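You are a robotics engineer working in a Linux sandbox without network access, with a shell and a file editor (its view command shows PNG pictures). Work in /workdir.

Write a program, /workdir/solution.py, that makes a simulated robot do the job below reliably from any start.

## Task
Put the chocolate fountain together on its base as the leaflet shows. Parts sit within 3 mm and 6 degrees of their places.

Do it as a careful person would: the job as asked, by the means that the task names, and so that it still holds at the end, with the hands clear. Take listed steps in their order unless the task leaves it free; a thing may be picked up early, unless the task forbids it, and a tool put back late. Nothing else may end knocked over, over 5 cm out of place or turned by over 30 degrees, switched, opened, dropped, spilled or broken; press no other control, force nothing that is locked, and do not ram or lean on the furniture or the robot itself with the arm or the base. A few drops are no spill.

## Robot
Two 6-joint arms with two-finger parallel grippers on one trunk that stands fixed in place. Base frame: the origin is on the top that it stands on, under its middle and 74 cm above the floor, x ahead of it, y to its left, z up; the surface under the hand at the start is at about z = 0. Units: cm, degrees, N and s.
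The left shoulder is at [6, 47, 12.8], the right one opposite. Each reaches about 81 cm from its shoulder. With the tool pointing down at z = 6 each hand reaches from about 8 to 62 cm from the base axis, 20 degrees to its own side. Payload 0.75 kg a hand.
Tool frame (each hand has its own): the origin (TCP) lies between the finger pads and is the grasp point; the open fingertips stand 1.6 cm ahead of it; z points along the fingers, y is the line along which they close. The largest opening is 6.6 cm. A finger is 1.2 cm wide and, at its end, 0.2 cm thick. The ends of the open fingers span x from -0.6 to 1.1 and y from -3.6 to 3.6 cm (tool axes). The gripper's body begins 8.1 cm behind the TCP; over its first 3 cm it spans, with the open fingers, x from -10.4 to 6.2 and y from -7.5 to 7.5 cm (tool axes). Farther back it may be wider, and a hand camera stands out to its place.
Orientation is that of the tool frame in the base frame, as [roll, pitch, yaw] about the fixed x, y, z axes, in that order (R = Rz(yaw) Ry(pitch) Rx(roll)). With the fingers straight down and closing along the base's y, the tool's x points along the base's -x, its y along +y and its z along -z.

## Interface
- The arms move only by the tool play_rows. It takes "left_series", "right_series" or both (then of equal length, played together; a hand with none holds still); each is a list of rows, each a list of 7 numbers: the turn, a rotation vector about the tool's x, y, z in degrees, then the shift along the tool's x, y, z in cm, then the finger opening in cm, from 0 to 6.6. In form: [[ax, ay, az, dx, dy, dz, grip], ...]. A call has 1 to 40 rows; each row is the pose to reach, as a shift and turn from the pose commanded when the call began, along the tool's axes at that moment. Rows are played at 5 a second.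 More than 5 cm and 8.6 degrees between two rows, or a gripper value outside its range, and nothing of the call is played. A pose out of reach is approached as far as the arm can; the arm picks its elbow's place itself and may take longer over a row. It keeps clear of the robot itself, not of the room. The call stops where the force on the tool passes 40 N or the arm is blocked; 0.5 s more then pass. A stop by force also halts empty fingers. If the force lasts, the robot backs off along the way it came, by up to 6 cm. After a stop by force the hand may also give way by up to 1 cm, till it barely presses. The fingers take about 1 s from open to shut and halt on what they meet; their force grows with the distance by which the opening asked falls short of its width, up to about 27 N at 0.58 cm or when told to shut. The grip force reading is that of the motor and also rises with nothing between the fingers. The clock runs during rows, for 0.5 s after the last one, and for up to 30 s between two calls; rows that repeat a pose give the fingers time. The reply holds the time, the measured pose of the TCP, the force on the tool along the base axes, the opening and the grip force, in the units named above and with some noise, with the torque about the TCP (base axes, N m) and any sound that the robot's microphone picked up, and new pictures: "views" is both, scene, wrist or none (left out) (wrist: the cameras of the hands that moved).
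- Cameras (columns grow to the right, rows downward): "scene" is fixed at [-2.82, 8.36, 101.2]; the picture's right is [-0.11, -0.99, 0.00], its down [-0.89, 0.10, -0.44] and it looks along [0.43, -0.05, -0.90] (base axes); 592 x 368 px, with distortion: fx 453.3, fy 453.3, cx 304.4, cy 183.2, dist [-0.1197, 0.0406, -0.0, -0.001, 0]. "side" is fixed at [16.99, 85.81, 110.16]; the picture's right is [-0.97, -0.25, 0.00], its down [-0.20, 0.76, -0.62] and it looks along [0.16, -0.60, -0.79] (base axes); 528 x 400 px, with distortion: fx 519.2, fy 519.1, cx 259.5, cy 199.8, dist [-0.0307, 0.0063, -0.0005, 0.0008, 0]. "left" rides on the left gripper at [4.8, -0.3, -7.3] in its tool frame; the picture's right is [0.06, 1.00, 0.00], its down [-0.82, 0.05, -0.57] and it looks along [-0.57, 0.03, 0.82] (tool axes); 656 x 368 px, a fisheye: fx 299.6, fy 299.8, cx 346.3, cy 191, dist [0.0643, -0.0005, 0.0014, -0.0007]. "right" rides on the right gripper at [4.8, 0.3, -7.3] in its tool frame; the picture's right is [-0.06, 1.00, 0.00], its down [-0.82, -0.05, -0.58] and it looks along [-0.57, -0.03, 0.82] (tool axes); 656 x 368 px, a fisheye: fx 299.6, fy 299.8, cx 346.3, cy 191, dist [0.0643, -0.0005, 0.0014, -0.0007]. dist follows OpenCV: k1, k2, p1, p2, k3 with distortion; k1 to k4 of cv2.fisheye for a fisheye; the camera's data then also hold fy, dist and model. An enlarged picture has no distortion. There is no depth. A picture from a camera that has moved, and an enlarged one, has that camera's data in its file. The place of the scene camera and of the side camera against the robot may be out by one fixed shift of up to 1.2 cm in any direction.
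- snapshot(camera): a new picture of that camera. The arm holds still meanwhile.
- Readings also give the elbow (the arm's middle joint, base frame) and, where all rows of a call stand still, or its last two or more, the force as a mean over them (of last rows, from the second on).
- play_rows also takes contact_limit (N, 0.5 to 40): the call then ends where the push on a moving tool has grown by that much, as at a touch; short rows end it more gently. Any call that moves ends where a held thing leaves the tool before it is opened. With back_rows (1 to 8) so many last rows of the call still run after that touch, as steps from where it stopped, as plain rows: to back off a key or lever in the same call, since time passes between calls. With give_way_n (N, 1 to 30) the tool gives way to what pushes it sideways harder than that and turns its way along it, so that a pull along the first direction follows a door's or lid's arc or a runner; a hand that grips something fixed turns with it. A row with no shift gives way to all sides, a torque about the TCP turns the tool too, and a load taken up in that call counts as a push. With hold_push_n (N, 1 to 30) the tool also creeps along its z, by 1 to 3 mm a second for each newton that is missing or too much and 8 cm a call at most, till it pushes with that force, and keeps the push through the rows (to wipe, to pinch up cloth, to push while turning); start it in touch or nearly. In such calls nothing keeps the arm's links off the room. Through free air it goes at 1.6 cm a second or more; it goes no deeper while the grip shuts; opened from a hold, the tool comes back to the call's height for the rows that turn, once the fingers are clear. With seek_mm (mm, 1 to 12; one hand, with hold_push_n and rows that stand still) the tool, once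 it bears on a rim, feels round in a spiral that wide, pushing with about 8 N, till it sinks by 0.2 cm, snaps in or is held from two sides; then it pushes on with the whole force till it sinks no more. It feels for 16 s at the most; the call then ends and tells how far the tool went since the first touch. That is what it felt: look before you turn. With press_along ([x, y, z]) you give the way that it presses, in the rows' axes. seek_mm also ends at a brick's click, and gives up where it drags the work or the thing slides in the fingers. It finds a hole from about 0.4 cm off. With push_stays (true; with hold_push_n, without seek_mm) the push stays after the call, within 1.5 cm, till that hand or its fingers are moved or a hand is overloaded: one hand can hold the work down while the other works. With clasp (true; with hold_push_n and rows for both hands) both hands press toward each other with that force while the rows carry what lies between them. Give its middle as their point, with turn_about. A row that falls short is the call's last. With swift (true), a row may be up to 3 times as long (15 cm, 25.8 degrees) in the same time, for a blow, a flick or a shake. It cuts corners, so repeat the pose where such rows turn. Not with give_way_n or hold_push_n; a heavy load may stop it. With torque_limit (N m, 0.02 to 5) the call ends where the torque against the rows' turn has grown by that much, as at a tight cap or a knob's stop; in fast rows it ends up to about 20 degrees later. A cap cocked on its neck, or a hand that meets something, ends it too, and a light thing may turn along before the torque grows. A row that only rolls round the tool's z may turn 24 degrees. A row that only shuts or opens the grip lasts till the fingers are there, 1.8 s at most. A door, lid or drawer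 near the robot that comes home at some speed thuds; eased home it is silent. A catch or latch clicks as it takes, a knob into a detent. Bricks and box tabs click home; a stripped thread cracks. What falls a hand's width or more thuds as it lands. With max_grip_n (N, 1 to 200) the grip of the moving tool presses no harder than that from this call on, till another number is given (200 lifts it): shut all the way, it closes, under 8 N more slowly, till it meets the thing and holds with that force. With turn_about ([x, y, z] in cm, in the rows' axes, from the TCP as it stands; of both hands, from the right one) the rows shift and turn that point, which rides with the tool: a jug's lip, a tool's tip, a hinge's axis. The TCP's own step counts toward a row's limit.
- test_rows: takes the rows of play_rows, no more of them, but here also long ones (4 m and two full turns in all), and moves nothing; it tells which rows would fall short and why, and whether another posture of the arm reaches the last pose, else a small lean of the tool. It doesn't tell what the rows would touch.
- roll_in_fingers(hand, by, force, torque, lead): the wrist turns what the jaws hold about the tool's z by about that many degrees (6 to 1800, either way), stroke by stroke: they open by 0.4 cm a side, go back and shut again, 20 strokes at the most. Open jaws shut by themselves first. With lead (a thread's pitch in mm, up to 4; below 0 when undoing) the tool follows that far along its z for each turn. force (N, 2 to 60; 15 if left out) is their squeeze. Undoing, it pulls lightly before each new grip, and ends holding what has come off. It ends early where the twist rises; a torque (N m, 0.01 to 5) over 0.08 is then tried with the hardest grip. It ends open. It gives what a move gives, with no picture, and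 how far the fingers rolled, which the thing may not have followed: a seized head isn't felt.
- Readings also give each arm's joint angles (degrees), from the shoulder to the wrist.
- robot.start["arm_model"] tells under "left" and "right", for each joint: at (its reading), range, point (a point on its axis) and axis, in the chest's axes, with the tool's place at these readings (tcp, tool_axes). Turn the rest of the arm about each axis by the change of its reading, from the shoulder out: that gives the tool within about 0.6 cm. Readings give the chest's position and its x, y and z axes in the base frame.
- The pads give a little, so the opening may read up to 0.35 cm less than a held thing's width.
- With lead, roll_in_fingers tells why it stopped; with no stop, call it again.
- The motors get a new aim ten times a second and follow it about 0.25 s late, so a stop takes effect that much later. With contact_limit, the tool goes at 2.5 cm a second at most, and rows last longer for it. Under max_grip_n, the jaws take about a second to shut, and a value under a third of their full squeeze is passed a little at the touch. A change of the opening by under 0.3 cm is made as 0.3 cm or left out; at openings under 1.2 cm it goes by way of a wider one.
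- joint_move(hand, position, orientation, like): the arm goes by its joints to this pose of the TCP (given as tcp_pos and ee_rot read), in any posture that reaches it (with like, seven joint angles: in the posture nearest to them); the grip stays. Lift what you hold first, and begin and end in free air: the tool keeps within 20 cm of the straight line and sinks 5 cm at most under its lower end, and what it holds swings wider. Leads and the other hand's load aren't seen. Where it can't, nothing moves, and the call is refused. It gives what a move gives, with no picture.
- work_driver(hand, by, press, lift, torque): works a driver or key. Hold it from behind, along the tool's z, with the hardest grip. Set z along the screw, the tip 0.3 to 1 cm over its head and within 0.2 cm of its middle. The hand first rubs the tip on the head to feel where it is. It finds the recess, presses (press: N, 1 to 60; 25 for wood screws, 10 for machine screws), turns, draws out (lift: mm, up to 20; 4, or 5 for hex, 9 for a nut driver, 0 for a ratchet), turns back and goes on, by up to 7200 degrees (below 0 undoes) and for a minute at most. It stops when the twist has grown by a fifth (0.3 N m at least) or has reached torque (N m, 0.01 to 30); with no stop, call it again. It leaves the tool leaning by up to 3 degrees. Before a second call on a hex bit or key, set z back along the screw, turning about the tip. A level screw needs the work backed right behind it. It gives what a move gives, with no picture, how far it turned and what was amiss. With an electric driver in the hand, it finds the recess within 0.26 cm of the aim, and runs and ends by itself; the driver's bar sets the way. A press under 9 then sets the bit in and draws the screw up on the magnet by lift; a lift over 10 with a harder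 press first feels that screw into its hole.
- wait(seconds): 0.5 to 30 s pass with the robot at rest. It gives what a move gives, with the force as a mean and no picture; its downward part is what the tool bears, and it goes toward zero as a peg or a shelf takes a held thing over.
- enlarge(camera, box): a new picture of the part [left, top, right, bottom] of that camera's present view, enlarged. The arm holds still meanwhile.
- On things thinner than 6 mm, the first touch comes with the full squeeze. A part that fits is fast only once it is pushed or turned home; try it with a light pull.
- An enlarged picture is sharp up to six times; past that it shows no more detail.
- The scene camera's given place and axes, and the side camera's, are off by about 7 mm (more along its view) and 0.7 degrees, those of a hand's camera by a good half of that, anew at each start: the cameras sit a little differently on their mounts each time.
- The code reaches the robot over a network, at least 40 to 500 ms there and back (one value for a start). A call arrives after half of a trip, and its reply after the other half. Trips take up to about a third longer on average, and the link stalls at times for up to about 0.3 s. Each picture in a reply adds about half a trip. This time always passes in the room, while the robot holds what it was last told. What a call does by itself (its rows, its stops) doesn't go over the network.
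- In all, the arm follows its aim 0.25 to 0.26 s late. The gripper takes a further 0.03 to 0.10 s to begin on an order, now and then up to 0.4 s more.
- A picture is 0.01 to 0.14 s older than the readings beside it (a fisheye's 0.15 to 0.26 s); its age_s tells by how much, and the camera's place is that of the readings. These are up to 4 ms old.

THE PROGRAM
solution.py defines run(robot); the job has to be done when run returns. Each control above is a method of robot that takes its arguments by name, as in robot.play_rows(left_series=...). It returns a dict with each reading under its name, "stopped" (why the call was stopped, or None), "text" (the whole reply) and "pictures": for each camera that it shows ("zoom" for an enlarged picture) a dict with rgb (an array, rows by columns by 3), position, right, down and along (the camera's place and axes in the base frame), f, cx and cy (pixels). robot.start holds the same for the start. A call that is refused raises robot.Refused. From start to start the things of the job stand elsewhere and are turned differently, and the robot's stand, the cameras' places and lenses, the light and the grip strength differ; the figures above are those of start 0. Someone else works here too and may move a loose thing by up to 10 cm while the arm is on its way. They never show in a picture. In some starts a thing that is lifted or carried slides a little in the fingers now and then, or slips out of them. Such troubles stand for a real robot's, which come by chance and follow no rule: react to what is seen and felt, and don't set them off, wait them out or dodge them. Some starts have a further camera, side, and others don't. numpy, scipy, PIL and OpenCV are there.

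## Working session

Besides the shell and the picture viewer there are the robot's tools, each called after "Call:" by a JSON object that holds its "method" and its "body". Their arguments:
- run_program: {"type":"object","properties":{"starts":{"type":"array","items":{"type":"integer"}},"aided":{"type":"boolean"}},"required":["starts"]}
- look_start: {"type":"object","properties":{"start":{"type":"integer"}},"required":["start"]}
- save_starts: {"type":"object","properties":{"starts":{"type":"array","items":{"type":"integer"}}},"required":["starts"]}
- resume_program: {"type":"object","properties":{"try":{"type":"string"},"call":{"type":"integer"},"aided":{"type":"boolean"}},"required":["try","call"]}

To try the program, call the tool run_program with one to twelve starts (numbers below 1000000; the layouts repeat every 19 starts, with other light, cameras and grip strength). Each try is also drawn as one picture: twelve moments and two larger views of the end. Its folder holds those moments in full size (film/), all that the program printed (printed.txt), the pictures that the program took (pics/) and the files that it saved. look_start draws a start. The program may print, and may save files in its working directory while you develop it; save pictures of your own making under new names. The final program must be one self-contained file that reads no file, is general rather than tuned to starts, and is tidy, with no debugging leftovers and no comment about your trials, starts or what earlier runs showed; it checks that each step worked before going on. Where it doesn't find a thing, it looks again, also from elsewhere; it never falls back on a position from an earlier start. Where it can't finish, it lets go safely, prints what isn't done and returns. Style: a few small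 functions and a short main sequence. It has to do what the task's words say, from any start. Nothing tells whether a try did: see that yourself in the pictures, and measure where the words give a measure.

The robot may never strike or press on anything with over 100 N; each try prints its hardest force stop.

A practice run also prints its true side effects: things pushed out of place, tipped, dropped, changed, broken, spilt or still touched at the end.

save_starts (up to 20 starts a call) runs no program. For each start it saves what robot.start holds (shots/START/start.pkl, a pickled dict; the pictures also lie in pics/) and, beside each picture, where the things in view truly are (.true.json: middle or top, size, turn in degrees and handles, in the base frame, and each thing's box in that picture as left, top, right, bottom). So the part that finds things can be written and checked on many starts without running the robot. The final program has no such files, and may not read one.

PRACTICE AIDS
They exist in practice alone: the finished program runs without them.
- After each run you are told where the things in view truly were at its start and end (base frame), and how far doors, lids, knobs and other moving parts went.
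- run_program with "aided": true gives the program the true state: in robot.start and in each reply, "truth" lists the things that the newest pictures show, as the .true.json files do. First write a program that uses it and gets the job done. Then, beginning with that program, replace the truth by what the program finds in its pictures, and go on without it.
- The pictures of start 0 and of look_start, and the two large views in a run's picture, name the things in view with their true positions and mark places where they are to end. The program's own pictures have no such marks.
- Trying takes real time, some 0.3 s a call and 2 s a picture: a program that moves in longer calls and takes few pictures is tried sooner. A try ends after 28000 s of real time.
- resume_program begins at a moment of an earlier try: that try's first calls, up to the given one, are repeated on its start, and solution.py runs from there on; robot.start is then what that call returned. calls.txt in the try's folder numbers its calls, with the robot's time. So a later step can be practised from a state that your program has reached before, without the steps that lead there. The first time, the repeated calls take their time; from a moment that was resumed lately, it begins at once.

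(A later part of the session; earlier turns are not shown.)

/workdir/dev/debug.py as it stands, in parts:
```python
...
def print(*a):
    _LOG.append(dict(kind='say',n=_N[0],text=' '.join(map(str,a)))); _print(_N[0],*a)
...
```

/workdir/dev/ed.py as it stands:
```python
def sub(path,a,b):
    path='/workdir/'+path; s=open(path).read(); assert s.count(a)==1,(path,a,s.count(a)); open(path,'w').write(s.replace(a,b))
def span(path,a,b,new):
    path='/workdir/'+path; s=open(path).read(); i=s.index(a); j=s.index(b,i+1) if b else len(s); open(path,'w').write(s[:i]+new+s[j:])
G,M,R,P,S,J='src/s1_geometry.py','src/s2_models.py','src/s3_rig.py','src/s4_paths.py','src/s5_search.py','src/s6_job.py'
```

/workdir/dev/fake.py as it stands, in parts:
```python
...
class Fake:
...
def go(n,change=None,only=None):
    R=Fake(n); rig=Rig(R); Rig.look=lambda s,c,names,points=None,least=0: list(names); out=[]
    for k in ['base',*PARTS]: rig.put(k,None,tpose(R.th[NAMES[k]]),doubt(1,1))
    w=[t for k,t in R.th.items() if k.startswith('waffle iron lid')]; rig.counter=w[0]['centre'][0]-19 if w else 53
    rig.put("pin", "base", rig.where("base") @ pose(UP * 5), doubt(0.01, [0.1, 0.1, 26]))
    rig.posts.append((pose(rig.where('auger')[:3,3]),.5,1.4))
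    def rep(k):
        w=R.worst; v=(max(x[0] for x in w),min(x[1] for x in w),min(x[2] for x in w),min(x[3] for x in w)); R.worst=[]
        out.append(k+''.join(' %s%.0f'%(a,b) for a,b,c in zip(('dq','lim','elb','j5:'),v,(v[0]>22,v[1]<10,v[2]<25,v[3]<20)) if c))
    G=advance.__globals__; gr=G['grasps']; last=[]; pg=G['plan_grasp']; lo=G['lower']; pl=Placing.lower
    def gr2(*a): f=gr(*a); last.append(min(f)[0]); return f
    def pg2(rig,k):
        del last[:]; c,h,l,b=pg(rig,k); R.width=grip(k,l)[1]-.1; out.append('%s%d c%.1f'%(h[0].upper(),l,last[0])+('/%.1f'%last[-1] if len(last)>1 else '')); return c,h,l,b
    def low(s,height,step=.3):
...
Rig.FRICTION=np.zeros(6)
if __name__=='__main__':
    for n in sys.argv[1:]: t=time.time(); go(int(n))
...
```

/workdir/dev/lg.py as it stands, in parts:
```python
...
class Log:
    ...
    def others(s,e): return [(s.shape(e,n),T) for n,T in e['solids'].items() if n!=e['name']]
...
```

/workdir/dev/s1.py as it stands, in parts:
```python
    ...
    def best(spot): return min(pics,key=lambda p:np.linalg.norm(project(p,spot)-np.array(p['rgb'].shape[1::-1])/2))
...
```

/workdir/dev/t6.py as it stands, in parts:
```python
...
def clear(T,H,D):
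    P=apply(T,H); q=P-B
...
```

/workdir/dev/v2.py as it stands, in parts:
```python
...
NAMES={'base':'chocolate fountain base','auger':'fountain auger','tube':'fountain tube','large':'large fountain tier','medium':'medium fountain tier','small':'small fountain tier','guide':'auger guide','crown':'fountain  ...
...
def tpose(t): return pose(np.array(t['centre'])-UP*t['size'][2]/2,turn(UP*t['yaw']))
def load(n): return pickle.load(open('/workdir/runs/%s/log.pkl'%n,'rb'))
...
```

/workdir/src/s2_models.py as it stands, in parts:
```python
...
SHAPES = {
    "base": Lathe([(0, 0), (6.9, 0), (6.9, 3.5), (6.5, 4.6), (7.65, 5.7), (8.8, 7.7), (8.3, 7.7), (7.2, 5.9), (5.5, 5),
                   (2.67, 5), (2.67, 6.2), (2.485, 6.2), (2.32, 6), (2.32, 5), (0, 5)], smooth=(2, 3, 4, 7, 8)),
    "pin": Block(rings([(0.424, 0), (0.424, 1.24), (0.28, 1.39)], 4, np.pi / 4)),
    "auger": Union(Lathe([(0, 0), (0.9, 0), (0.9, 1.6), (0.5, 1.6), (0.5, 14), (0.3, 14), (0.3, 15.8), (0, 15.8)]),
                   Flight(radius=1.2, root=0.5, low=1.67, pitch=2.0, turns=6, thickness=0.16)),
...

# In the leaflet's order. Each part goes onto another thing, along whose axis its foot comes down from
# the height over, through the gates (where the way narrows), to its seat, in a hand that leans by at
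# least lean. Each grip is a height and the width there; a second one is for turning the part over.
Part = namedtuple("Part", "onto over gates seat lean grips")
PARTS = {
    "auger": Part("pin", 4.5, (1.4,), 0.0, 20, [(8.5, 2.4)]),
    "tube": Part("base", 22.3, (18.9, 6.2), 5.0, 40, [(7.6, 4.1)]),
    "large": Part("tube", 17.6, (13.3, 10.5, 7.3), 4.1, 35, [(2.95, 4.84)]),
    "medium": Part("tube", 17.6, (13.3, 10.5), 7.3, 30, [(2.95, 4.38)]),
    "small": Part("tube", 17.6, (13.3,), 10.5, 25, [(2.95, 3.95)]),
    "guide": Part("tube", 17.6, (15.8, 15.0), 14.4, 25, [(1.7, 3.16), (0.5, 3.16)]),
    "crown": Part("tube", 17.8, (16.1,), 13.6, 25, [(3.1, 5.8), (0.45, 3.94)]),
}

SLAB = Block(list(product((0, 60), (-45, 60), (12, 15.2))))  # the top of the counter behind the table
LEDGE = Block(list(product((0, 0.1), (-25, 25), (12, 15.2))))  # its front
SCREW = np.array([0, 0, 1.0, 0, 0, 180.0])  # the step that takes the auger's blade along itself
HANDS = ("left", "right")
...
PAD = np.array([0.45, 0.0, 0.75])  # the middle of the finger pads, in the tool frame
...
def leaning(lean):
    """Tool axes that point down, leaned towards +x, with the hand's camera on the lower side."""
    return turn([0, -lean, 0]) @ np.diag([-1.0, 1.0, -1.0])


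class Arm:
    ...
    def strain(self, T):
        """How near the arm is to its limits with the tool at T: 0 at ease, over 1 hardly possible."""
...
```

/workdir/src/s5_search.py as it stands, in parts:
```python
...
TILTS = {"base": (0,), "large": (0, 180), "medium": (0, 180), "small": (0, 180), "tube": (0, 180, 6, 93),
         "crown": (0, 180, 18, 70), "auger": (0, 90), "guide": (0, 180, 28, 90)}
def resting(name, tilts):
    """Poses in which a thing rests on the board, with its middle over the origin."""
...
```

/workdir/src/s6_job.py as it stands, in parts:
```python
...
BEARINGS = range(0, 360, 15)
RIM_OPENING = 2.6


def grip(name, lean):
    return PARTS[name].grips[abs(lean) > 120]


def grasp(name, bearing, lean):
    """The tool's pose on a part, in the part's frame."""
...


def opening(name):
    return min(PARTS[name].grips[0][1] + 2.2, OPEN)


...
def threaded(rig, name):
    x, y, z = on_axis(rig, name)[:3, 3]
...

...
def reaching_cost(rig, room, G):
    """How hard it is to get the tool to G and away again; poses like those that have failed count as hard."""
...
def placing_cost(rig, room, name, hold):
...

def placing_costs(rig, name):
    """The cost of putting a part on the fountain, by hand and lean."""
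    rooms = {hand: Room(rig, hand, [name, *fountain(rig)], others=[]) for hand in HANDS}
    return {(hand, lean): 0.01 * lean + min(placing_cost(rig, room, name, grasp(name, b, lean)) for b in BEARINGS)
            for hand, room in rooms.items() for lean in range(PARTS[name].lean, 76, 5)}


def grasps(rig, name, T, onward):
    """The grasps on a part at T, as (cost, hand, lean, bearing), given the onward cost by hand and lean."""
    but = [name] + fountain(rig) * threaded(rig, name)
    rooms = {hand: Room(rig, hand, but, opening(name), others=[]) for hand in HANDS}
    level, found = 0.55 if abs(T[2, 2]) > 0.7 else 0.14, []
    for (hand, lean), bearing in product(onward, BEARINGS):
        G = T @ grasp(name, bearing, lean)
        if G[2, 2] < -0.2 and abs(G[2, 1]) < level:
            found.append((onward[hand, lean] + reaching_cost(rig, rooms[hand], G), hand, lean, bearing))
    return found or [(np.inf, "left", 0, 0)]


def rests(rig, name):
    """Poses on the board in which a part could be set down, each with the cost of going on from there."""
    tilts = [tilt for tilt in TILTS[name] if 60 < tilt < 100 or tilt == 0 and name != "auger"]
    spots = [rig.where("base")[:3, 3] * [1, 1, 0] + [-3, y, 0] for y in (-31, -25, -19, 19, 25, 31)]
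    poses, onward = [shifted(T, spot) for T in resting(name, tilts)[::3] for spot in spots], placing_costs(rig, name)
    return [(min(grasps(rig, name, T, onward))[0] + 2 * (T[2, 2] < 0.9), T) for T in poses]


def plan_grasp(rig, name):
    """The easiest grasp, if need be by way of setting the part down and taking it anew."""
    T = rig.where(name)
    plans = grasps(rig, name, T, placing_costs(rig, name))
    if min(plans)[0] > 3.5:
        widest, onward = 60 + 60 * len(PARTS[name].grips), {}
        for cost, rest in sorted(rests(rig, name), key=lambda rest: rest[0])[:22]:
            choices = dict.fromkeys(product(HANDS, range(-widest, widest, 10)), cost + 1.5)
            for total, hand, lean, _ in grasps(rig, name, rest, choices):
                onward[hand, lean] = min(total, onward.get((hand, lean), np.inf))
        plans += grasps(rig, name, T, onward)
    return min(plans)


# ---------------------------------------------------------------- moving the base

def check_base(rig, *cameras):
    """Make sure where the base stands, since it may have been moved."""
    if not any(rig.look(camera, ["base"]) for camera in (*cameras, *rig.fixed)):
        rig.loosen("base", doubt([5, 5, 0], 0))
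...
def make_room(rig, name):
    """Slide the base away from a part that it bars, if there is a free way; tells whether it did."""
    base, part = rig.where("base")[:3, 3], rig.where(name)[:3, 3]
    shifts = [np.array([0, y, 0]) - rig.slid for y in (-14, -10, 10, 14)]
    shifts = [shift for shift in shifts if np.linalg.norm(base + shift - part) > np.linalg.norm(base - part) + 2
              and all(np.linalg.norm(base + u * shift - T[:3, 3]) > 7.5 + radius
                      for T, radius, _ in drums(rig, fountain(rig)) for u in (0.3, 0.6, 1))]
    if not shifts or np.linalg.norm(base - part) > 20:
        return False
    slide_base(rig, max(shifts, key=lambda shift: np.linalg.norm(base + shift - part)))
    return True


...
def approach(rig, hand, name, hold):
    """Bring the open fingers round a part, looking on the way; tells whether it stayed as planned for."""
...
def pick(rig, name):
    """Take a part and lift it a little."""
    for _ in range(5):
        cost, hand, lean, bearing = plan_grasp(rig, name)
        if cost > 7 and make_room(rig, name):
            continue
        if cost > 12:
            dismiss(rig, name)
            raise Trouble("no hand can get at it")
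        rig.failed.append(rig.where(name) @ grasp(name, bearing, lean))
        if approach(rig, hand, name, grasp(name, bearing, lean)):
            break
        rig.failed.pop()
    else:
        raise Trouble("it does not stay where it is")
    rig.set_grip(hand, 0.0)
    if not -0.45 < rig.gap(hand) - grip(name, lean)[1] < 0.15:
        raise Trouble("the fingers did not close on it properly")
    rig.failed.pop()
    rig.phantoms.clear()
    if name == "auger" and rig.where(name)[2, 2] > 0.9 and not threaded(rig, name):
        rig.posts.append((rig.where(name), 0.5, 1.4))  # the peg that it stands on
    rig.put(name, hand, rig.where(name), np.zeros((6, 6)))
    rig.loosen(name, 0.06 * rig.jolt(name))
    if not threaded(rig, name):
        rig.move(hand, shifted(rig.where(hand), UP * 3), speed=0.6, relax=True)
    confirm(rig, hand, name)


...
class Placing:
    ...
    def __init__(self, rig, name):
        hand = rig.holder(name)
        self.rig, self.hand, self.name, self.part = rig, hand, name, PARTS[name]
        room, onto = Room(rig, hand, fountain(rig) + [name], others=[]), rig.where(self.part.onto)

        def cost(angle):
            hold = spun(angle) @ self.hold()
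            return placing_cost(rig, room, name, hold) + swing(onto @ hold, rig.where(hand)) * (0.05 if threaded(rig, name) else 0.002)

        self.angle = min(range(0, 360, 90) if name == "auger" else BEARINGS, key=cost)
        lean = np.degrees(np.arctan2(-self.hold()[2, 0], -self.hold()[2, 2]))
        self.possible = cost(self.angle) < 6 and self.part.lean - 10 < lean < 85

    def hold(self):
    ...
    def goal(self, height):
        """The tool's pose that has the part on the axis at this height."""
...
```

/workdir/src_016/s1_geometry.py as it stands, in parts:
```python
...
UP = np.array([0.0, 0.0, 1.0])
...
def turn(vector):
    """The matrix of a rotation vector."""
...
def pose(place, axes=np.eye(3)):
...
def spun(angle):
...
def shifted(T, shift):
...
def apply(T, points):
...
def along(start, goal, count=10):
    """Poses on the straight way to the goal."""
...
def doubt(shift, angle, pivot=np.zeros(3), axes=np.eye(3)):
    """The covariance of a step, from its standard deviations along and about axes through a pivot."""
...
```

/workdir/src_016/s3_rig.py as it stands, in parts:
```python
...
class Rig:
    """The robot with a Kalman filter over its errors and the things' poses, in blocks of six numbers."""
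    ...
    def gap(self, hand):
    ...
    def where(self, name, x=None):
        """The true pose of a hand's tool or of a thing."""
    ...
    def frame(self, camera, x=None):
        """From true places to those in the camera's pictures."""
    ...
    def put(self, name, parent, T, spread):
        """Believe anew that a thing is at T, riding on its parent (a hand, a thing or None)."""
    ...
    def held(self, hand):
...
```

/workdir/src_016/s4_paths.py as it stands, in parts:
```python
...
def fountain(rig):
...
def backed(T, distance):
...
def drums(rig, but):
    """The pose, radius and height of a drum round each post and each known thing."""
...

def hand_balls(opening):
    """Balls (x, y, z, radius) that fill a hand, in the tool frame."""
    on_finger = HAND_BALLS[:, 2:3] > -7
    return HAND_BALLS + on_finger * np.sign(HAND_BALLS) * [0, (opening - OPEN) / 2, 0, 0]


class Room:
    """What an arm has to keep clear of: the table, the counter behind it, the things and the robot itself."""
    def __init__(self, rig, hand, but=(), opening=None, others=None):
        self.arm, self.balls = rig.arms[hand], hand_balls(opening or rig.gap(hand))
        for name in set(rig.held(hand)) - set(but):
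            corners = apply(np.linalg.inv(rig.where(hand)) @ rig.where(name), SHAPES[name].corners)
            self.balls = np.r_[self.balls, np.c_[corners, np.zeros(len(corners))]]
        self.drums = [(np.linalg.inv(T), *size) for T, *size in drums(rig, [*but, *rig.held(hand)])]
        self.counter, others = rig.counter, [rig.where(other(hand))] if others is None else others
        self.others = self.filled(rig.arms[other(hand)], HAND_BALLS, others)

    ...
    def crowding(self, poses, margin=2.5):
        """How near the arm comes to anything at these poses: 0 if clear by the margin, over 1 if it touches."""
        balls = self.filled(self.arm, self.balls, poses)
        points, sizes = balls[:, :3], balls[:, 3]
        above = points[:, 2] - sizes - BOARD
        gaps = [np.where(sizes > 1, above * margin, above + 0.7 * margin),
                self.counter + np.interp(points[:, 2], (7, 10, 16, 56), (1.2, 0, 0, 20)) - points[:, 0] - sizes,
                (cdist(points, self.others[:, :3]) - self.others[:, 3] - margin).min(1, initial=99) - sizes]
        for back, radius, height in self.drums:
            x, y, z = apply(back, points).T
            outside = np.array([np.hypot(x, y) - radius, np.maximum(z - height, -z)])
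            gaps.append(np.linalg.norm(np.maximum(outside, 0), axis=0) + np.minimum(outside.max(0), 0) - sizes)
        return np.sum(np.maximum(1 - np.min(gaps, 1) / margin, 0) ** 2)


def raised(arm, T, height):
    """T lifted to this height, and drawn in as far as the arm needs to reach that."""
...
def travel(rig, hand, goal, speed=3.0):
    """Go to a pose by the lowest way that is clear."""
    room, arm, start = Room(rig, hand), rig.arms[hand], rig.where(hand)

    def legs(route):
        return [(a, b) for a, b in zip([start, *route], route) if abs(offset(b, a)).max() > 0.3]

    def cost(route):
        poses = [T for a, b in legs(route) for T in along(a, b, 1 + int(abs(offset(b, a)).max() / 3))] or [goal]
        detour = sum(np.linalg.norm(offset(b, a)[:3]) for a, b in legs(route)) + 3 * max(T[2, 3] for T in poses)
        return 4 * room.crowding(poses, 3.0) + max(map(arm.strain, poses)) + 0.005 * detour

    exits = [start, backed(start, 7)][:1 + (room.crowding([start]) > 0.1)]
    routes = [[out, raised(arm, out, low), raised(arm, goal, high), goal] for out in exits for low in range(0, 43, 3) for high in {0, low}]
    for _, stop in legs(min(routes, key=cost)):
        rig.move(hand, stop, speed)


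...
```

```bash
cd /workdir/dev; sed -n 60,90p fake.py; cat > t10.py <<'EOF'
"""plan costs for random lying poses"""
from fake import *
def setup(n,name):
    R=Fake(n); rig=Rig(R)
    for k in ['base',*PARTS]: rig.put(k,None,tpose(R.th[NAMES[k]]),doubt(1,1))
    w=[t for k,t in R.th.items() if k.startswith('waffle iron lid')]; rig.counter=w[0]['centre'][0]-19 if w else 53
    rig.put("pin", "base", rig.where("base") @ pose(UP * 5), doubt(0.01, [0.1, 0.1, 26]))
    rig.posts.append((pose(rig.where('auger')[:3,3]),.5,1.4))
    for k in PARTS:
        if k==name: break
        rig.put(k,'base',rig.where(PARTS[k].onto)@pose(UP*PARTS[k].seat),doubt(.1,.1))
    return R,rig
def lying(rig,name,rng):
    p=rig.where(name)[:3,3]*[1,1,0]; tilt={'auger':90,'tube':93}[name]
    while True:
        T=shifted(resting(name,[tilt])[rng.integers(24)],p+np.r_[rng.normal(0,7,2),0])@spun(rng.uniform(0,360))
        pts=apply(T,np.outer(np.linspace(0,15.5,12),UP)); r=SHAPES[name].corners[:,0].max()
        if pts[:,0].max()+r<rig.counter+1 and all(np.linalg.norm(pts[:,:2]-D[:2,3],axis=1).min()>min(rad,7.5)+r for D,rad,h in drums(rig,[name])): return T
if __name__=='__main__':
  name=sys.argv[1]; out=[]; t=time.time()
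  for n in range(19):
    for k in range(2):
        R,rig=setup(n,name); T=lying(rig,name,np.random.default_rng(n*10+k)); rig.put(name,None,T,doubt(1,1))
        out.append(plan_grasp(rig,name)[0])
  print(name,np.round(out,1).tolist(),'>7:',sum(np.array(out)>7),'>12:',sum(np.array(out)>12),'cpu',(time.time()-t)/len(out))
EOF
(python3 t10.py auger & python3 t10.py tube; wait)
```

```text
        if only: break
    if rig.slid.any(): out.append('slid%s'%rig.slid.round(1)); slide_base(rig,-rig.slid); rep('back')
    G.update(grasps=gr,plan_grasp=pg,lower=lo); Placing.lower=pl
    print(n,round(R.clock),' '.join(filter(None,out)),flush=True)
Rig.FRICTION=np.zeros(6)
if __name__=='__main__':
    for n in sys.argv[1:]: t=time.time(); go(int(n))
    print(time.time()-t)
auger [4.5, 6.1, 10.5, 7.5, 1.4, 18.4, 2.9, 2.1, 17.4, 5.4, 4.1, 2.7, 2.1, 5.4, 11.8, 8.9, 6.3, 4.5, 3.9, 9.4, 6.1, 4.2, 0.5, 5.2, 2.6, 20.7, 4.3, 11.1, 1.2, 0.6, 0.9, 16.5, 5.6, 8.6, 40.5, 10.5, 9.1, 4.3] >7: 14 >12: 5 cpu 3.2187967551381966
tube [7.9, 38.1, 1.4, 6.4, 11.7, 6.1, 16.4, 1.5, 4.8, 2.4, 5.2, 4.7, 10.2, 0.7, 10.8, 12.6, 3.3, 5.0, 10.0, 7.2, 8.9, 4.3, 1.6, 4.6, 8.5, 8.1, 2.0, 4.5, 4.4, 3.1, 3.1, 4.3, 8.2, 0.8, 7.6, 1.0, 8.2, 3.8] >7: 15 >12: 3 cpu 7.262605867887798
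```

```bash
cd /workdir/dev; cat > /tmp/e4.py <<'EOF'
from ed import *
span(M,"# In the leaflet's order.","SLAB = ","""# In the leaflet's order. Each part goes onto another thing, along whose axis its foot comes down from
# the height over, through the gates (where the way narrows), to its seat, in a hand that leans by at
# least lean. It is put on by its first grip; the others serve to set it down anew. A grip is a height,
# the width there, and the least and the most that the hand can lean from the part's axis.
Part = namedtuple("Part", "onto over gates seat lean grips")
PARTS = {
    "auger": Part("pin", 4.5, (1.4,), 0.0, 20, [(8.5, 2.4, 0, 150), (4, 2.4, 40, 150), (12, 2.4, 0, 150)]),
    "tube": Part("base", 22.3, (18.9, 6.2), 5.0, 40, [(7.6, 4.1, 40, 130), (3, 4.6, 50, 180), (13.4, 3.14, 0, 130)]),
    "large": Part("tube", 17.6, (13.3, 10.5, 7.3), 4.1, 35, [(2.95, 4.84, 0, 90)]),
    "medium": Part("tube", 17.6, (13.3, 10.5), 7.3, 30, [(2.95, 4.38, 0, 90)]),
    "small": Part("tube", 17.6, (13.3,), 10.5, 25, [(2.95, 3.95, 0, 90)]),
    "guide": Part("tube", 17.6, (15.8, 15.0), 14.4, 25, [(1.7, 3.16, 0, 120), (0.5, 3.16, 130, 180)]),
    "crown": Part("tube", 17.8, (16.1,), 13.6, 25, [(3.1, 5.8, 0, 120), (0.45, 3.94, 130, 180)]),
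}

""")
span(J,"def grip(name, lean):","def opening","""def grasp(grip, lean, bearing):
    \"\"\"The tool's pose on a part, in the part's frame.\"\"\"
    axes = turn(UP * bearing) @ leaning(lean)
    return pose(UP * grip[0] - axes @ PAD, axes)


""")
span(J,"def placing_costs(","def rests","""def placing_costs(rig, name):
    \"\"\"The cost of putting a part on the fountain, by hand, grip and lean.\"\"\"
    rooms, grip = {hand: Room(rig, hand, [name, *fountain(rig)], others=[]) for hand in HANDS}, PARTS[name].grips[0]
    return {(hand, grip, lean): 0.01 * lean + min(placing_cost(rig, room, name, grasp(grip, lean, b)) for b in BEARINGS)
            for hand, room in rooms.items() for lean in range(PARTS[name].lean, 76, 5)}


def grasps(rig, name, T, onward):
    \"\"\"The grasps on a part at T, as (cost, hand, grip, lean, bearing), given the onward costs.\"\"\"
    but = [name] + fountain(rig) * threaded(rig, name)
    rooms = {hand: Room(rig, hand, but, opening(name), others=[]) for hand in HANDS}
    level, found = 0.55 if abs(T[2, 2]) > 0.7 else 0.28, []
    bearings = [b for b in BEARINGS if abs((T @ spun(b))[2, 1]) < level]
    for (hand, grip, lean), bearing in product(onward, bearings):
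        G = T @ grasp(grip, lean, bearing)
        if G[2, 2] < -0.2:
            found.append((onward[hand, grip, lean] + reaching_cost(rig, rooms[hand], G), hand, grip, lean, bearing))
    return found or [(np.inf, *next(iter(onward)), 0)]


""")
span(J,"        widest, onward = 60","        plans += grasps","""        choices = [(hand, grip, lean) for hand, grip, lean in product(HANDS, PARTS[name].grips, range(-170, 181, 10))
                   if grip[2] <= abs(lean) <= grip[3]]
        onward = dict.fromkeys(choices, np.inf)
        for cost, rest in sorted(rests(rig, name), key=lambda rest: rest[0])[:16]:
            for total, hand, grip, lean, _ in grasps(rig, name, rest, dict.fromkeys(choices, cost + 1.5)):
                onward[hand, grip, lean] = min(total + 0.7 * (grip != PARTS[name].grips[0]), onward[hand, grip, lean])
""")
sub(J,"cost, hand, lean, bearing = plan_grasp(rig, name)","cost, hand, grip, lean, bearing = plan_grasp(rig, name)")
sub(J,"""        rig.failed.append(rig.where(name) @ grasp(name, bearing, lean))
        if approach(rig, hand, name, grasp(name, bearing, lean)):""","""        rig.failed.append(rig.where(name) @ grasp(grip, lean, bearing))
        if approach(rig, hand, name, grasp(grip, lean, bearing)):""")
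sub(J,"rig.gap(hand) - grip(name, lean)[1] < 0.15","rig.gap(hand) - grip[1] < 0.15")
sub(J,"""        self.possible = cost(self.angle) < 6 and self.part.lean - 10 < lean < 85""","""        gripped_right = self.part.lean - 10 < lean < 85 and abs(apply(self.hold(), PAD)[2] - self.part.grips[0][0]) < 2.5
        self.possible = gripped_right and cost(self.angle) < 6""")
sub(J,"for y in (-14, -10, 10, 14)]","for y in (-14, -10, -6, 6, 10, 14)]")
span(P,"    exits = [start","    for _, stop in legs","""    def route(out, low, high, long_way):
        a, b = raised(arm, out, low), raised(arm, goal, high)
        return [out, a, *[along(a, b, 2)[0] @ spun(180)] * long_way, b, goal]

    exits = [start, backed(start, 7)][:1 + (room.crowding([start]) > 0.1)]
    wound = max(map(arm.strain, along(start, goal, 40))) > max(arm.strain(start), arm.strain(goal)) + 2
    routes = [route(out, low, high, long_way) for out, low, long_way in product(exits, range(0, 43, 3), {False, wound}) for high in {0, low}]
""")
sub(P,'"""Go to a pose by the lowest way that is clear."""','"""Go to a pose by the lowest way that is clear, rolling the long way round where the wrist needs that."""')
sub('dev/fake.py',"c,h,l,b=pg(rig,k); R.width=grip(k,l)[1]-.1; out.append('%s%d c%.1f'%(h[0].upper(),l,last[0])+('/%.1f'%last[-1] if len(last)>1 else '')); return c,h,l,b","c,h,g,l,b=pg(rig,k); R.width=g[1]-.1; out.append('%s%d@%g c%.1f'%(h[0].upper(),l,g[0],last[0])+('/%.1f'%last[-1] if len(last)>1 else '')); return c,h,g,l,b")
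EOF
PYTHONPATH=. python3 /tmp/e4.py; (python3 t10.py auger & python3 t10.py tube; wait)
```

```text
auger [2.5, 6.1, 6.1, 6.7, 1.4, 13.4, 2.9, 2.1, 14.0, 5.4, 4.1, 2.7, 2.1, 3.4, 6.0, 8.9, 6.3, 4.5, 3.6, 9.4, 5.1, 4.2, 0.5, 5.2, 2.6, 15.1, 2.3, 10.4, 1.2, 0.6, 0.9, 10.5, 3.8, 8.6, 40.5, 10.5, 7.4, 2.4] >7: 11 >12: 4 cpu 7.826501827490957
tube [2.0, 38.2, 1.4, 12.9, 5.3, 5.3, 11.8, 1.5, 12.1, 2.4, 7.8, 4.2, 5.8, 0.7, 3.3, 8.8, 3.3, 5.0, 6.9, 7.2, 2.3, 3.2, 1.6, 3.8, 3.4, 2.2, 2.0, 2.4, 3.6, 2.8, 3.1, 2.3, 6.2, 0.8, 5.0, 1.0, 7.7, 2.6] >7: 8 >12: 3 cpu 11.579274786146064
```

```bash
cd /workdir/dev; cat > t11.py <<'EOF'
from t10 import *
name=sys.argv[1]
for i in map(int,sys.argv[2:]):
    n,k=divmod(i,2); R,rig=setup(n,name); T=lying(rig,name,np.random.default_rng(n*10+k)); rig.put(name,None,T,doubt(1,1))
    ch=[(h,g,l) for h,g,l in product(HANDS,PARTS[name].grips,range(-170,181,10))]
    free=sorted(grasps(rig,name,T,dict.fromkeys(ch,0))); best=plan_grasp(rig,name)
    print(i,'base',rig.where('base')[:2,3].round(0),'ctr',rig.counter,'foot',T[:2,3].round(0),'top',apply(T,UP*15.5)[:2].round(0),'plan %.1f'%best[0],best[1],best[2][0],best[3],'| free',[(round(f[0],1),f[1][0],f[2][0],f[3]) for f in free[:3]],'rests',np.round(sorted(r[0] for r in rests(rig,name))[:20:4],1))
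EOF
(python3 t11.py auger 5 8 15 19 25 27 31 33 34 35 > /tmp/a.txt & python3 t11.py tube 1 3 6 8 10 15 19 36 > /tmp/b.txt; wait); cat /tmp/a.txt /tmp/b.txt | sed 's/np.float64//g'
```

```text
5 base [34. 10.] ctr 53.0 foot [52.  5.] top [48. 20.] plan 13.4 left 12 -50 | free [((5.9), 'l', 12, -40), ((7.4), 'l', 12, -50), ((9.3), 'l', 12, 60)] rests [2.9 3.5 4.4 5.2 5.7]
8 base [37.  4.] ctr 53.0 foot [42. 16.] top [27. 12.] plan 14.0 left 12 50 | free [((9.2), 'l', 12, 50), ((9.7), 'l', 4, -100), ((10.0), 'l', 4, 110)] rests [2.5 2.7 3.1 3.8 4.5]
15 base [35. 10.] ctr 53.0 foot [47. 19.] top [32. 23.] plan 8.9 left 8.5 45 | free [((4.5), 'l', 12, 50), ((4.8), 'l', 12, 50), ((5.0), 'l', 12, -50)] rests [2.8 3.4 4.6 5.  6.2]
19 base [40.  6.] ctr 53.0 foot [46. 14.] top [46. 30.] plan 9.4 left 8.5 60 | free [((6.8), 'l', 4, -70), ((6.9), 'l', 4, -80), ((6.9), 'l', 12, -80)] rests [2.5 3.  3.4 4.  4.9]
25 base [35. 14.] ctr 53.0 foot [51. 13.] top [40. 24.] plan 15.1 left 8.5 60 | free [((13.3), 'l', 8.5, -60), ((13.3), 'l', 12, -60), ((13.5), 'l', 12, -70)] rests [ 6.   7.8  9.8 11.2 12. ]
27 base [31.  5.] ctr 48.0 foot [46. 14.] top [31. 18.] plan 10.4 left 8.5 70 | free [((6.3), 'l', 8.5, -70), ((6.6), 'l', 12, -80), ((6.9), 'l', 12, -90)] rests [2.5 3.4 4.1 5.9 7.8]
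31 base [38.  5.] ctr 48.0 foot [31. 18.] top [27.  3.] plan 10.5 left 4 120 | free [((1.4), 'l', 4, 120), ((1.5), 'l', 4, -120), ((1.5), 'l', 4, 130)] rests [2.6 4.3 4.8 5.1 7. ]
33 base [37.  8.] ctr 53.0 foot [44. 17.] top [48. 32.] plan 8.6 left 8.5 75 | free [((4.0), 'l', 4, -90), ((4.2), 'l', 8.5, 110), ((4.3), 'l', 8.5, 100)] rests [2.6 3.3 3.7 3.9 4.6]
34 base [34.  4.] ctr 53.0 foot [52. 28.] top [52. 13.] plan 40.5 left 8.5 75 | free [((38.0), 'l', 4, 90), ((38.0), 'l', 8.5, 90), ((38.1), 'l', 4, 100)] rests [4.  5.5 6.8 7.4 9.3]
35 base [34.  4.] ctr 53.0 foot [52.  9.] top [38. 17.] plan 10.5 left 8.5 55 | free [((5.0), 'l', 8.5, -70), ((5.4), 'l', 12, -80), ((5.4), 'l', 4, -60)] rests [4.  5.5 6.8 7.4 9.3]
1 base [37.  9.] ctr 53.0 foot [ 51. -15.] top [51.  1.] plan 38.2 right 7.6 110 | free [((33.0), 'r', 3, 110), ((33.3), 'r', 3, 100), ((33.5), 'r', 3, 120)] rests [0.4 0.7 2.6 2.8 3. ]
3 base [31. 10.] ctr 53.0 foot [39. -5.] top [50.  6.] plan 12.9 left 7.6 -70 | free [((0.1), 'r', 3, 110), ((0.1), 'r', 7.6, 120), ((0.1), 'r', 3, 120)] rests [0.4 0.8 2.6 2.7 2.9]
6 base [37.  6.] ctr 53.0 foot [47. 31.] top [51. 46.] plan 11.8 left 3 -130 | free [((5.9), 'l', 3, -130), ((6.1), 'l', 3, 140), ((6.9), 'l', 3, -120)] rests [0.4 1.1 2.9 3.  3. ]
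8 base [37.  4.] ctr 53.0 foot [ 33. -15.] top [ 48. -11.] plan 12.1 right 7.6 -70 | free [((0.0), 'r', 3, 80), ((0.0), 'r', 3, 90), ((0.0), 'r', 3, 100)] rests [0.4 0.9 2.5 2.9 3.1]
10 base [38.  9.] ctr 53.0 foot [36. -6.] top [ 51. -10.] plan 7.8 left 3 130 | free [((0.1), 'r', 3, 90), ((0.1), 'r', 7.6, 110), ((0.1), 'r', 7.6, 120)] rests [0.4 0.7 2.4 2.8 3. ]
15 base [35. 10.] ctr 53.0 foot [40. -6.] top [48.  8.] plan 8.8 right 3 120 | free [((0.3), 'r', 3, 120), ((0.7), 'r', 3, 130), ((0.9), 'r', 3, 110)] rests [0.4 0.6 3.2 3.4 4.3]
19 base [40.  6.] ctr 53.0 foot [38. -6.] top [ 52. -14.] plan 7.2 right 7.6 -90 | free [((2.1), 'r', 3, -70), ((2.4), 'r', 3, -80), ((2.7), 'r', 7.6, -100)] rests [0.4 1.3 2.8 2.9 3.3]
36 base [32.  8.] ctr 53 foot [ 41. -11.] top [45.  4.] plan 7.7 left 3 -50 | free [((0.0), 'r', 3, 110), ((0.0), 'r', 7.6, 120), ((0.0), 'r', 3, 100)] rests [0.4 0.6 2.4 2.6 2.7]
```

```bash
cd /workdir/dev; cat > /tmp/e5.py <<'EOF'
from ed import *
span(J,"def rests(rig, name):","# ---------------------------------------------------------------- moving the base","""def rests(rig, name):
    \"\"\"The best free poses in which a part could be set down, each with the cost of going on from there.\"\"\"
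    tilts = [tilt for tilt in TILTS[name] if 60 < tilt < 100 or tilt == 0 and name != "auger"]
    spots = [rig.where("base")[:3, 3] * [1, 1, 0] + [x, y, 0] for x in (-2, -9, -16) for y in range(-32, 33, 8)]
    poses, onward = [shifted(T, spot) for T in resting(name, tilts)[::3] for spot in spots], placing_costs(rig, name)
    things, (radius, _, height) = drums(rig, [name]), SHAPES[name].corners.max(0)
    free = [T for T in poses if clearance(apply(T, np.outer(np.linspace(0, height, 6), UP)), things).min() > radius + 2]
    return sorted(((min(grasps(rig, name, T, onward))[0] + 2 * (T[2, 2] < 0.9), T) for T in free), key=lambda rest: rest[0])[:50]


def plan_grasp(rig, name):
    \"\"\"The easiest grasp, if need be by way of setting the part down and taking it anew.\"\"\"
    T, grips = rig.where(name), PARTS[name].grips
    plans = grasps(rig, name, T, placing_costs(rig, name))
    if min(plans)[0] > 3.5:
        choices = {(hand, grip, lean): 0.7 * (grip != grips[0]) for hand, grip, lean in product(HANDS, grips, range(-170, 181, 10))
                   if grip[2] <= abs(lean) <= grip[3]}
        easiest = {plan[1:4]: choices[plan[1:4]] + 1.5 for plan in sorted(grasps(rig, name, T, choices))[:40]}
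        onward = dict.fromkeys(easiest, np.inf)
        for cost, rest in rests(rig, name):
            for plan in grasps(rig, name, rest, easiest):
                onward[plan[1:4]] = min(cost + plan[0], onward[plan[1:4]])
        plans += grasps(rig, name, T, onward)
    return min(plans)


""")
sub(P,"""def hand_balls(""",'''def clearance(points, drums):
    """How far each point is outside each drum."""
    gaps = []
    for T, radius, height in drums:
        x, y, z = ((points - T[:3, 3]) @ T[:3, :3]).T
        outside = np.array([np.hypot(x, y) - radius, np.maximum(z - height, -z)])
        gaps.append(np.hypot(*np.maximum(outside, 0)) + np.minimum(outside.max(0), 0))
    return np.array(gaps)


def hand_balls(''')
sub(P,"[(np.linalg.inv(T), *size) for T, *size in drums(rig, [*but, *rig.held(hand)])]","drums(rig, [*but, *rig.held(hand)])")
span(P,"                (cdist(points","        return np.sum(np.maximum(1 - np.min","""                (cdist(points, self.others[:, :3]) - self.others[:, 3] - margin).min(1, initial=99) - sizes,
                *(clearance(points, self.drums) - sizes)]
""")
EOF
PYTHONPATH=. python3 /tmp/e5.py; (python3 t10.py auger & python3 t10.py tube; wait)
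```

```text
auger [2.5, 6.1, 5.7, 6.7, 1.4, 12.5, 2.9, 2.1, 14.0, 5.4, 4.1, 2.7, 2.1, 3.4, 6.0, 8.9, 6.3, 4.5, 3.6, 9.4, 4.8, 4.2, 0.5, 4.2, 2.6, 15.1, 2.3, 10.4, 1.2, 0.6, 0.9, 6.4, 3.8, 8.3, 40.5, 9.1, 7.4, 2.4] >7: 10 >12: 4 cpu 4.410863123441997
tube [2.0, 37.8, 1.4, 4.4, 4.7, 4.9, 10.8, 1.5, 4.7, 2.6, 5.0, 4.7, 4.8, 0.7, 3.3, 5.0, 3.3, 4.3, 4.8, 7.9, 2.3, 2.9, 1.6, 3.8, 3.4, 2.2, 2.0, 2.4, 3.6, 2.8, 3.1, 2.3, 5.1, 0.8, 4.9, 1.0, 4.2, 2.5] >7: 3 >12: 1 cpu 5.859453703227796
```

```bash
cd /workdir/dev; cat > /tmp/e6.py <<'EOF'
from ed import *
sub(J,"""RIM_OPENING = 2.6
""","""RIM_OPENING = 2.6
Plan = namedtuple("Plan", "cost hand grip lean bearing effort")  # effort is the cost of the grasp itself
""")
sub(J,'''"""The grasps on a part at T, as (cost, hand, grip, lean, bearing), given the onward costs."""''','''"""The plans to take a part at T, given the onward cost by hand, grip and lean."""''')
sub(J,"""            found.append((onward[hand, grip, lean] + reaching_cost(rig, rooms[hand], G), hand, grip, lean, bearing))
    return found or [(np.inf, *next(iter(onward)), 0)]""","""            effort = reaching_cost(rig, rooms[hand], G)
            found.append(Plan(effort + onward[hand, grip, lean], hand, grip, lean, bearing, effort))
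    return found or [Plan(np.inf, *next(iter(onward)), 0, np.inf)]""")
sub(J,"((min(grasps(rig, name, T, onward))[0] + 2","((min(grasps(rig, name, T, onward)).cost + 2")
sub(J,"if min(plans)[0] > 3.5:","if min(plans).cost > 3.5:")
sub(J,"min(cost + plan[0], onward","min(cost + plan.cost, onward")
sub(J,"""        cost, hand, grip, lean, bearing = plan_grasp(rig, name)
        if cost > 7 and make_room(rig, name):
            continue
        if cost > 12:""","""        _, hand, grip, lean, bearing, effort = plan_grasp(rig, name)
        if effort > 5.5 and make_room(rig, name):
            continue
        if effort > 11:""")
sub('dev/fake.py',"c,h,g,l,b=pg(rig,k);","c,h,g,l,b,ef=p=pg(rig,k);")
sub('dev/fake.py',"""c%.1f'%(h[0].upper(),l,g[0],last[0])+('/%.1f'%last[-1] if len(last)>1 else '')); return c,h,g,l,b""","""e%.1f'%(h[0].upper(),l,g[0],ef)); return p""")
EOF
PYTHONPATH=. python3 /tmp/e6.py; (python3 fake.py 0 1 2 3 4 5 6 7 8 9 > /tmp/a.txt & python3 fake.py 10 11 12 13 14 15 16 17 18 > /tmp/b.txt; wait); cat /tmp/a.txt /tmp/b.txt | cut -c1-260
```

```text
0 383 |aug L20@8.5 e0.0 |tub R55@7.6 e0.7 |lar L35@2.95 e0.0 |med R45@2.95 e0.4 |sma R50@2.95 e0.2 |gui L30@1.7 e0.0 |cro L25@3.1 e0.0
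1 395 |aug L20@8.5 e0.0 |tub L40@7.6 e0.8 |lar L35@2.95 e0.0 |med R45@2.95 e0.4 |sma R45@2.95 e0.1 |gui L25@1.7 e0.0 |cro L25@3.1 e0.0
2 391 |aug L20@8.5 e0.0 |tub L45@7.6 e0.0 |lar L35@2.95 e0.0 |med L45@2.95 e0.3 |sma R45@2.95 e0.1 |gui L25@1.7 e0.2 |cro L25@3.1 e0.0
3 381 |aug L20@8.5 e0.0 |tub L40@7.6 e0.8 |lar L35@2.95 e0.2 |med R45@2.95 e0.4 |sma R45@2.95 e0.3 |gui L25@1.7 e0.0 |cro L35@3.1 e0.1
4 384 |aug L20@8.5 e0.0 |tub R50@7.6 e0.1 |lar L35@2.95 e0.0 |med R40@2.95 e0.1 |sma R40@2.95 e0.1 |gui L25@1.7 e0.0 |cro L30@3.1 e0.0
5 389 |aug L20@8.5 e0.0 |tub L45@7.6 e0.0 |lar L35@2.95 e0.0 |med R45@2.95 e0.3 |sma R50@2.95 e0.2 |gui L45@1.7 e1.9  j5:18 |cro L25@3.1 e0.0
6 388 |aug L20@8.5 e0.0 |tub L45@7.6 e0.0 |lar L35@2.95 e0.7 |med L40@2.95 e0.1 |sma R40@2.95 e0.1 |gui L30@1.7 e0.0 |cro L25@3.1 e0.0
7 392 |aug L20@8.5 e0.0 |tub R60@7.6 e1.0 |lar L35@2.95 e0.0 |med R45@2.95 e0.4 |sma R45@2.95 e0.2 |gui L40@1.7 e0.0 |cro L25@3.1 e0.0
8 378 |aug L25@8.5 e0.0 |tub R45@7.6 e0.0 |lar L35@2.95 e0.0 |med R35@2.95 e0.1 |sma R35@2.95 e0.0 |gui L30@1.7 e0.0 |cro R35@3.1 e0.0
9 385 |aug L20@8.5 e0.0 |tub R60@7.6 e0.9 |lar L35@2.95 e0.1 |med R45@2.95 e0.3 |sma R45@2.95 e0.1 |gui L30@1.7 e0.0 |cro L30@3.1 e0.0
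17.150564193725586
10 437 |aug L20@8.5 e0.0 |tub L55@7.6 e0.5 |lar L35@2.95 e0.4 |med R45@2.95 e0.3 |sma R45@2.95 e0.2 |gui L60@1.7 e36.0 L45@1.7 e2.0 |cro R25@3.1 e0.0 slid[  0. -14.   0.] back
11 397 |aug L20@8.5 e0.0 |tub L45@7.6 e0.0 |lar L35@2.95 e1.3  dq22 |med R35@2.95 e0.0 |sma R40@2.95 e0.1 |gui L45@1.7 e0.6 |cro R40@3.1 e0.0
12 391 |aug L20@8.5 e0.0 |tub L40@7.6 e0.0 |lar L35@2.95 e0.1 |med L50@2.95 e0.4 |sma R60@2.95 e0.7 |gui L25@1.7 e0.3 |cro L25@3.1 e0.0
13 390 |aug L20@8.5 e0.0 |tub R50@7.6 e0.1 |lar L35@2.95 e0.0 |med R35@2.95 e0.0 |sma R40@2.95 e0.1 |gui L30@1.7 e0.8  j5:19 |cro R40@3.1 e0.1
14 391 |aug L20@8.5 e0.0 |tub R40@7.6 e0.0 |lar L35@2.95 e0.7 |med R30@2.95 e0.0 |sma R30@2.95 e0.0 |gui L30@1.7 e0.0 |cro L30@3.1 e0.0
15 383 |aug L20@8.5 e0.0 |tub R50@7.6 e0.5 |lar L35@2.95 e0.1 |med R40@2.95 e0.1 |sma R40@2.95 e0.1 |gui L25@1.7 e0.0 |cro L30@3.1 e0.0
16 390 |aug L20@8.5 e0.0 |tub R60@7.6 e0.3 |lar L35@2.95 e0.0 |med R45@2.95 e0.3 |sma R45@2.95 e0.1 |gui L25@1.7 e0.0 |cro R50@3.1 e0.4
17 384 |aug L20@8.5 e0.0 |tub R50@7.6 e0.1 |lar L35@2.95 e0.3 |med R40@2.95 e0.1 |sma R40@2.95 e0.0 |gui L25@1.7 e0.0 |cro L35@3.1 e0.0
18 391 |aug L20@8.5 e0.0 |tub R45@7.6 e0.1 |lar L35@2.95 e0.0 |med R40@2.95 e0.1 |sma R45@2.95 e0.0 |gui L30@1.7 e1.9 |cro R45@3.1 e0.1
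17.38047194480896
```

```bash
cd /workdir/dev; cat > t12.py <<'EOF'
from t10 import *
name=sys.argv[1]
for i in range(38):
    n,k=divmod(i,2); R,rig=setup(n,name); T=lying(rig,name,np.random.default_rng(n*10+k))
    print(i,end=': ')
    try: go(n,lambda _:T,name)
    except Exception as e: print('EXC',repr(e)[:100])
EOF
(timeout 560 python3 t12.py auger > /tmp/a.txt & timeout 560 python3 t12.py tube > /tmp/b.txt; wait); cat /tmp/a.txt /tmp/b.txt | grep -E 'lim|[A-Z]{3}|dq[3-9]|slid|down.*down' | cut -c1-220; wc -l /tmp/a.txt /tmp/b.txt
```

```text
6: EXC TypeError("can't multiply sequence by non-int of type 'numpy.bool'")
7: EXC TypeError("can't multiply sequence by non-int of type 'numpy.bool'")
8: EXC TypeError("can't multiply sequence by non-int of type 'numpy.bool'")
9: 4 51 |aug L75@8.5 e4.4  lim-8 elb5
13: EXC TypeError("can't multiply sequence by non-int of type 'numpy.bool'")
15: EXC TypeError("can't multiply sequence by non-int of type 'numpy.bool'")
16: EXC TypeError("can't multiply sequence by non-int of type 'numpy.bool'")
19: 9 86 |aug L60@8.5 e8.8 L65@8.5 e8.6 slid[ 0. -6.  0.] back
20: EXC TypeError("can't multiply sequence by non-int of type 'numpy.bool'")
23: EXC TypeError("can't multiply sequence by non-int of type 'numpy.bool'")
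25: EXC TypeError("can't multiply sequence by non-int of type 'numpy.bool'")
27: EXC TypeError("can't multiply sequence by non-int of type 'numpy.bool'")
29: EXC TypeError("can't multiply sequence by non-int of type 'numpy.bool'")
31: EXC TypeError("can't multiply sequence by non-int of type 'numpy.bool'")
34: 17 6 |aug L75@8.5 e39.4 NO HAND CAN GET AT IT
35: EXC TypeError("can't multiply sequence by non-int of type 'numpy.bool'")
36: EXC TypeError("can't multiply sequence by non-int of type 'numpy.bool'")
37: EXC TypeError("can't multiply sequence by non-int of type 'numpy.bool'")
1: 0 6 |tub R110@7.6 e33.5 NO HAND CAN GET AT IT
2: EXC TypeError("can't multiply sequence by non-int of type 'numpy.bool'")
8: EXC TypeError("can't multiply sequence by non-int of type 'numpy.bool'")
9: EXC TypeError("can't multiply sequence by non-int of type 'numpy.bool'")
10: EXC TypeError("can't multiply sequence by non-int of type 'numpy.bool'")
11: 5 71 |tub R75@7.6 e3.6  lim7
16: EXC TypeError("can't multiply sequence by non-int of type 'numpy.bool'")
21: EXC TypeError("can't multiply sequence by non-int of type 'numpy.bool'")
23: EXC TypeError("can't multiply sequence by non-int of type 'numpy.bool'")
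24: EXC TypeError("can't multiply sequence by non-int of type 'numpy.bool'")
26: EXC TypeError("can't multiply sequence by non-int of type 'numpy.bool'")
27: EXC TypeError("can't multiply sequence by non-int of type 'numpy.bool'")
30: 15 67 |tub R75@7.6 e2.0  lim1
31: EXC TypeError("can't multiply sequence by non-int of type 'numpy.bool'")
33: EXC TypeError("can't multiply sequence by non-int of type 'numpy.bool'")
34: EXC TypeError("can't multiply sequence by non-int of type 'numpy.bool'")
37: 18 101 |tub R-70@7.6 e0.6 down[ 16. -16.   1.]t0 L40@7.6 e0.0  dq78 lim-188
  38 /tmp/a.txt
  38 /tmp/b.txt
  76 total
```

```bash
cd /workdir/dev; cat > /tmp/e7.py <<'EOF'
from ed import *
sub(P,"return [out, a, *[along(a, b, 2)[0] @ spun(180)] * long_way, b, goal]","return [out, a, along(a, b, 2)[0] @ spun(180) if long_way else a, b, goal]")
EOF
PYTHONPATH=. python3 /tmp/e7.py; (timeout 560 python3 t12.py auger > /tmp/a.txt & timeout 560 python3 t12.py tube > /tmp/b.txt; wait); cat /tmp/a.txt /tmp/b.txt | grep -E 'lim|[A-Z]{3}|dq[3-9]|slid|down.*down' | cut -c1-220; wc -l /tmp/a.txt /tmp/b.txt; python3 -c "
import pickle;d=pickle.load(open('/workdir/shots/0/start.pkl','rb'));print(d['arm_model']['left']['range'])"
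```

```text
8: 4 95 |aug L50@12 e9.2 L50@8.5 e0.2 slid[  0. -10.   0.] back
9: 4 51 |aug L75@8.5 e4.4  lim-8 elb5
15: 7 97 |aug L45@8.5 e8.5 L45@8.5 e0.4 slid[  0. -10.   0.] back
19: 9 86 |aug L60@8.5 e8.8 L65@8.5 e8.6 slid[ 0. -6.  0.] back
25: 12 97 |aug L60@8.5 e14.4 L60@8.5 e1.8 slid[  0. -10.   0.] back
27: 13 92 |aug L70@8.5 e9.3 L60@8.5 e2.7 slid[ 0. -6.  0.] back
34: 17 6 |aug L75@8.5 e39.4 NO HAND CAN GET AT IT
1: 0 6 |tub R110@7.6 e33.5 NO HAND CAN GET AT IT
11: 5 71 |tub R75@7.6 e3.6  lim7
24: 12 108 |tub R-70@7.6 e1.4 down[ 19. -18.   1.]t0 L40@7.6 e0.1  dq55 lim-237
30: 15 67 |tub R75@7.6 e2.0  lim1
37: 18 101 |tub R-70@7.6 e0.6 down[ 16. -16.   1.]t0 L40@7.6 e0.0  dq78 lim-188
  38 /tmp/a.txt
  38 /tmp/b.txt
  76 total
[[-175.0, 175.0], [-104.0, 70.0], [0.0, 0.0], [2.0, 178.0], [-175.0, 175.0], [-105.0, 126.0], [-175.0, 175.0]]
```

```bash
cd /workdir/dev; grep -n "long_way" ../src/s4_paths.py; cat > t13.py <<'EOF'
from t10 import *
name=sys.argv[1]
mv=Rig.move
def mv2(s,h,goal,*a,**k):
    n=len(s.robot.worst); A=s.where(h); mv(s,h,goal,*a,**k); w=s.robot.worst[n:]
    if min(x[1] for x in w)<8 or max(x[0] for x in w)>25:
        f=sys._getframe(1); print(f.f_code.co_name,f.f_back.f_code.co_name,h,A[:3,3].round(0),goal[:3,3].round(0),'strain',[round(float(s.arms[h].strain(T)),1) for T in along(A,goal,8)]); print('   ',[x[5].astype(int).tolist() for x in w[::max(len(w)//4,1)]])
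Rig.move=mv2
for i in map(int,sys.argv[2:]):
    n,k=divmod(i,2); R,rig=setup(n,name); T=lying(rig,name,np.random.default_rng(n*10+k)); go(n,lambda _:T,name)
EOF
python3 t13.py tube 24 30 2>&1 | cut -c1-260 | head -24; python3 t13.py auger 9 | cut -c1-260 | head -12
```

```text
90:    def route(out, low, high, long_way):
92:        return [out, a, along(a, b, 2)[0] @ spun(180) if long_way else a, b, goal]
96:    routes = [route(out, low, high, long_way) for out, low, long_way in product(exits, range(0, 43, 3), {False, wound}) for high in {0, low}]
travel park right [ 10. -18.  36.] [ 26. -57.  36.] strain [0.0, 0.2, 0.8, 0.1, 0.1, 0.4, 0.6, 0.5]
    [[117, -9, 100, -67, 113, -82], [122, -38, 117, -62, 104, -117], [-19, -55, 112, 37, 100, -276], [-29, -30, 94, 18, 117, -330], [-27, -20, 84, 0, 116, -360]]
travel park right [ 26. -57.  36.] [ 26. -57.  28.] strain [0.3, 0.2, 0.1, 0.0, 0.0, 0.0, 0.0, 0.0]
    [[-27, -22, 91, 0, 111, -360], [-27, -24, 99, 0, 105, -360], [-27, -25, 105, 0, 100, -360], [-27, -25, 105, 0, 100, -360]]
travel watch right [ 26. -57.  28.] [36. -1. 24.] strain [0.0, 0.0, 0.0, 0.0, 0.0, 0.0, 0.0, 0.0]
    [[-23, -26, 106, 1, 99, -360], [2, -30, 111, 8, 91, -358], [29, -20, 108, 13, 74, -367], [42, 0, 93, 22, 63, -391], [47, 20, 69, 29, 66, -412]]
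12 108 |tub R-70@7.6 e1.4 down[ 19. -18.   1.]t0 L40@7.6 e0.1  dq55 lim-237
travel place right [ 33. -11.   7.] [ 31. -15.  27.] strain [0.0, 0.0, 0.0, 0.0, 0.2, 0.5, 1.2, 2.3]
    [[51, 34, 70, 3, 94, 22], [51, 29, 67, 3, 101, 22], [51, 26, 60, 3, 112, 22], [51, 25, 51, 3, 122, 23]]
travel place right [ 31. -15.  27.] [37.  4. 32.] strain [1.0, 0.3, 0.2, 0.0, 0.0, 0.0, 0.0, 0.0]
    [[52, 25, 48, 2, 122, 24], [58, 20, 53, -8, 103, 28], [67, 15, 65, -28, 74, 43], [72, 17, 72, -57, 55, 68]]
15 67 |tub R75@7.6 e2.0  lim1
let_go release left [36.  4. 15.] [30. -2. 18.] strain [1.8, 3.0, 5.0, 7.9, 11.3, 15.5, 20.6, 26.6]
    [[75, 58, 38, -71, 114, 104], [77, 65, 22, -74, 119, 96], [80, 71, 9, -78, 123, 88], [81, 78, 5, -85, 128, 80]]
4 51 |aug L75@8.5 e4.4  lim-8 elb5
```

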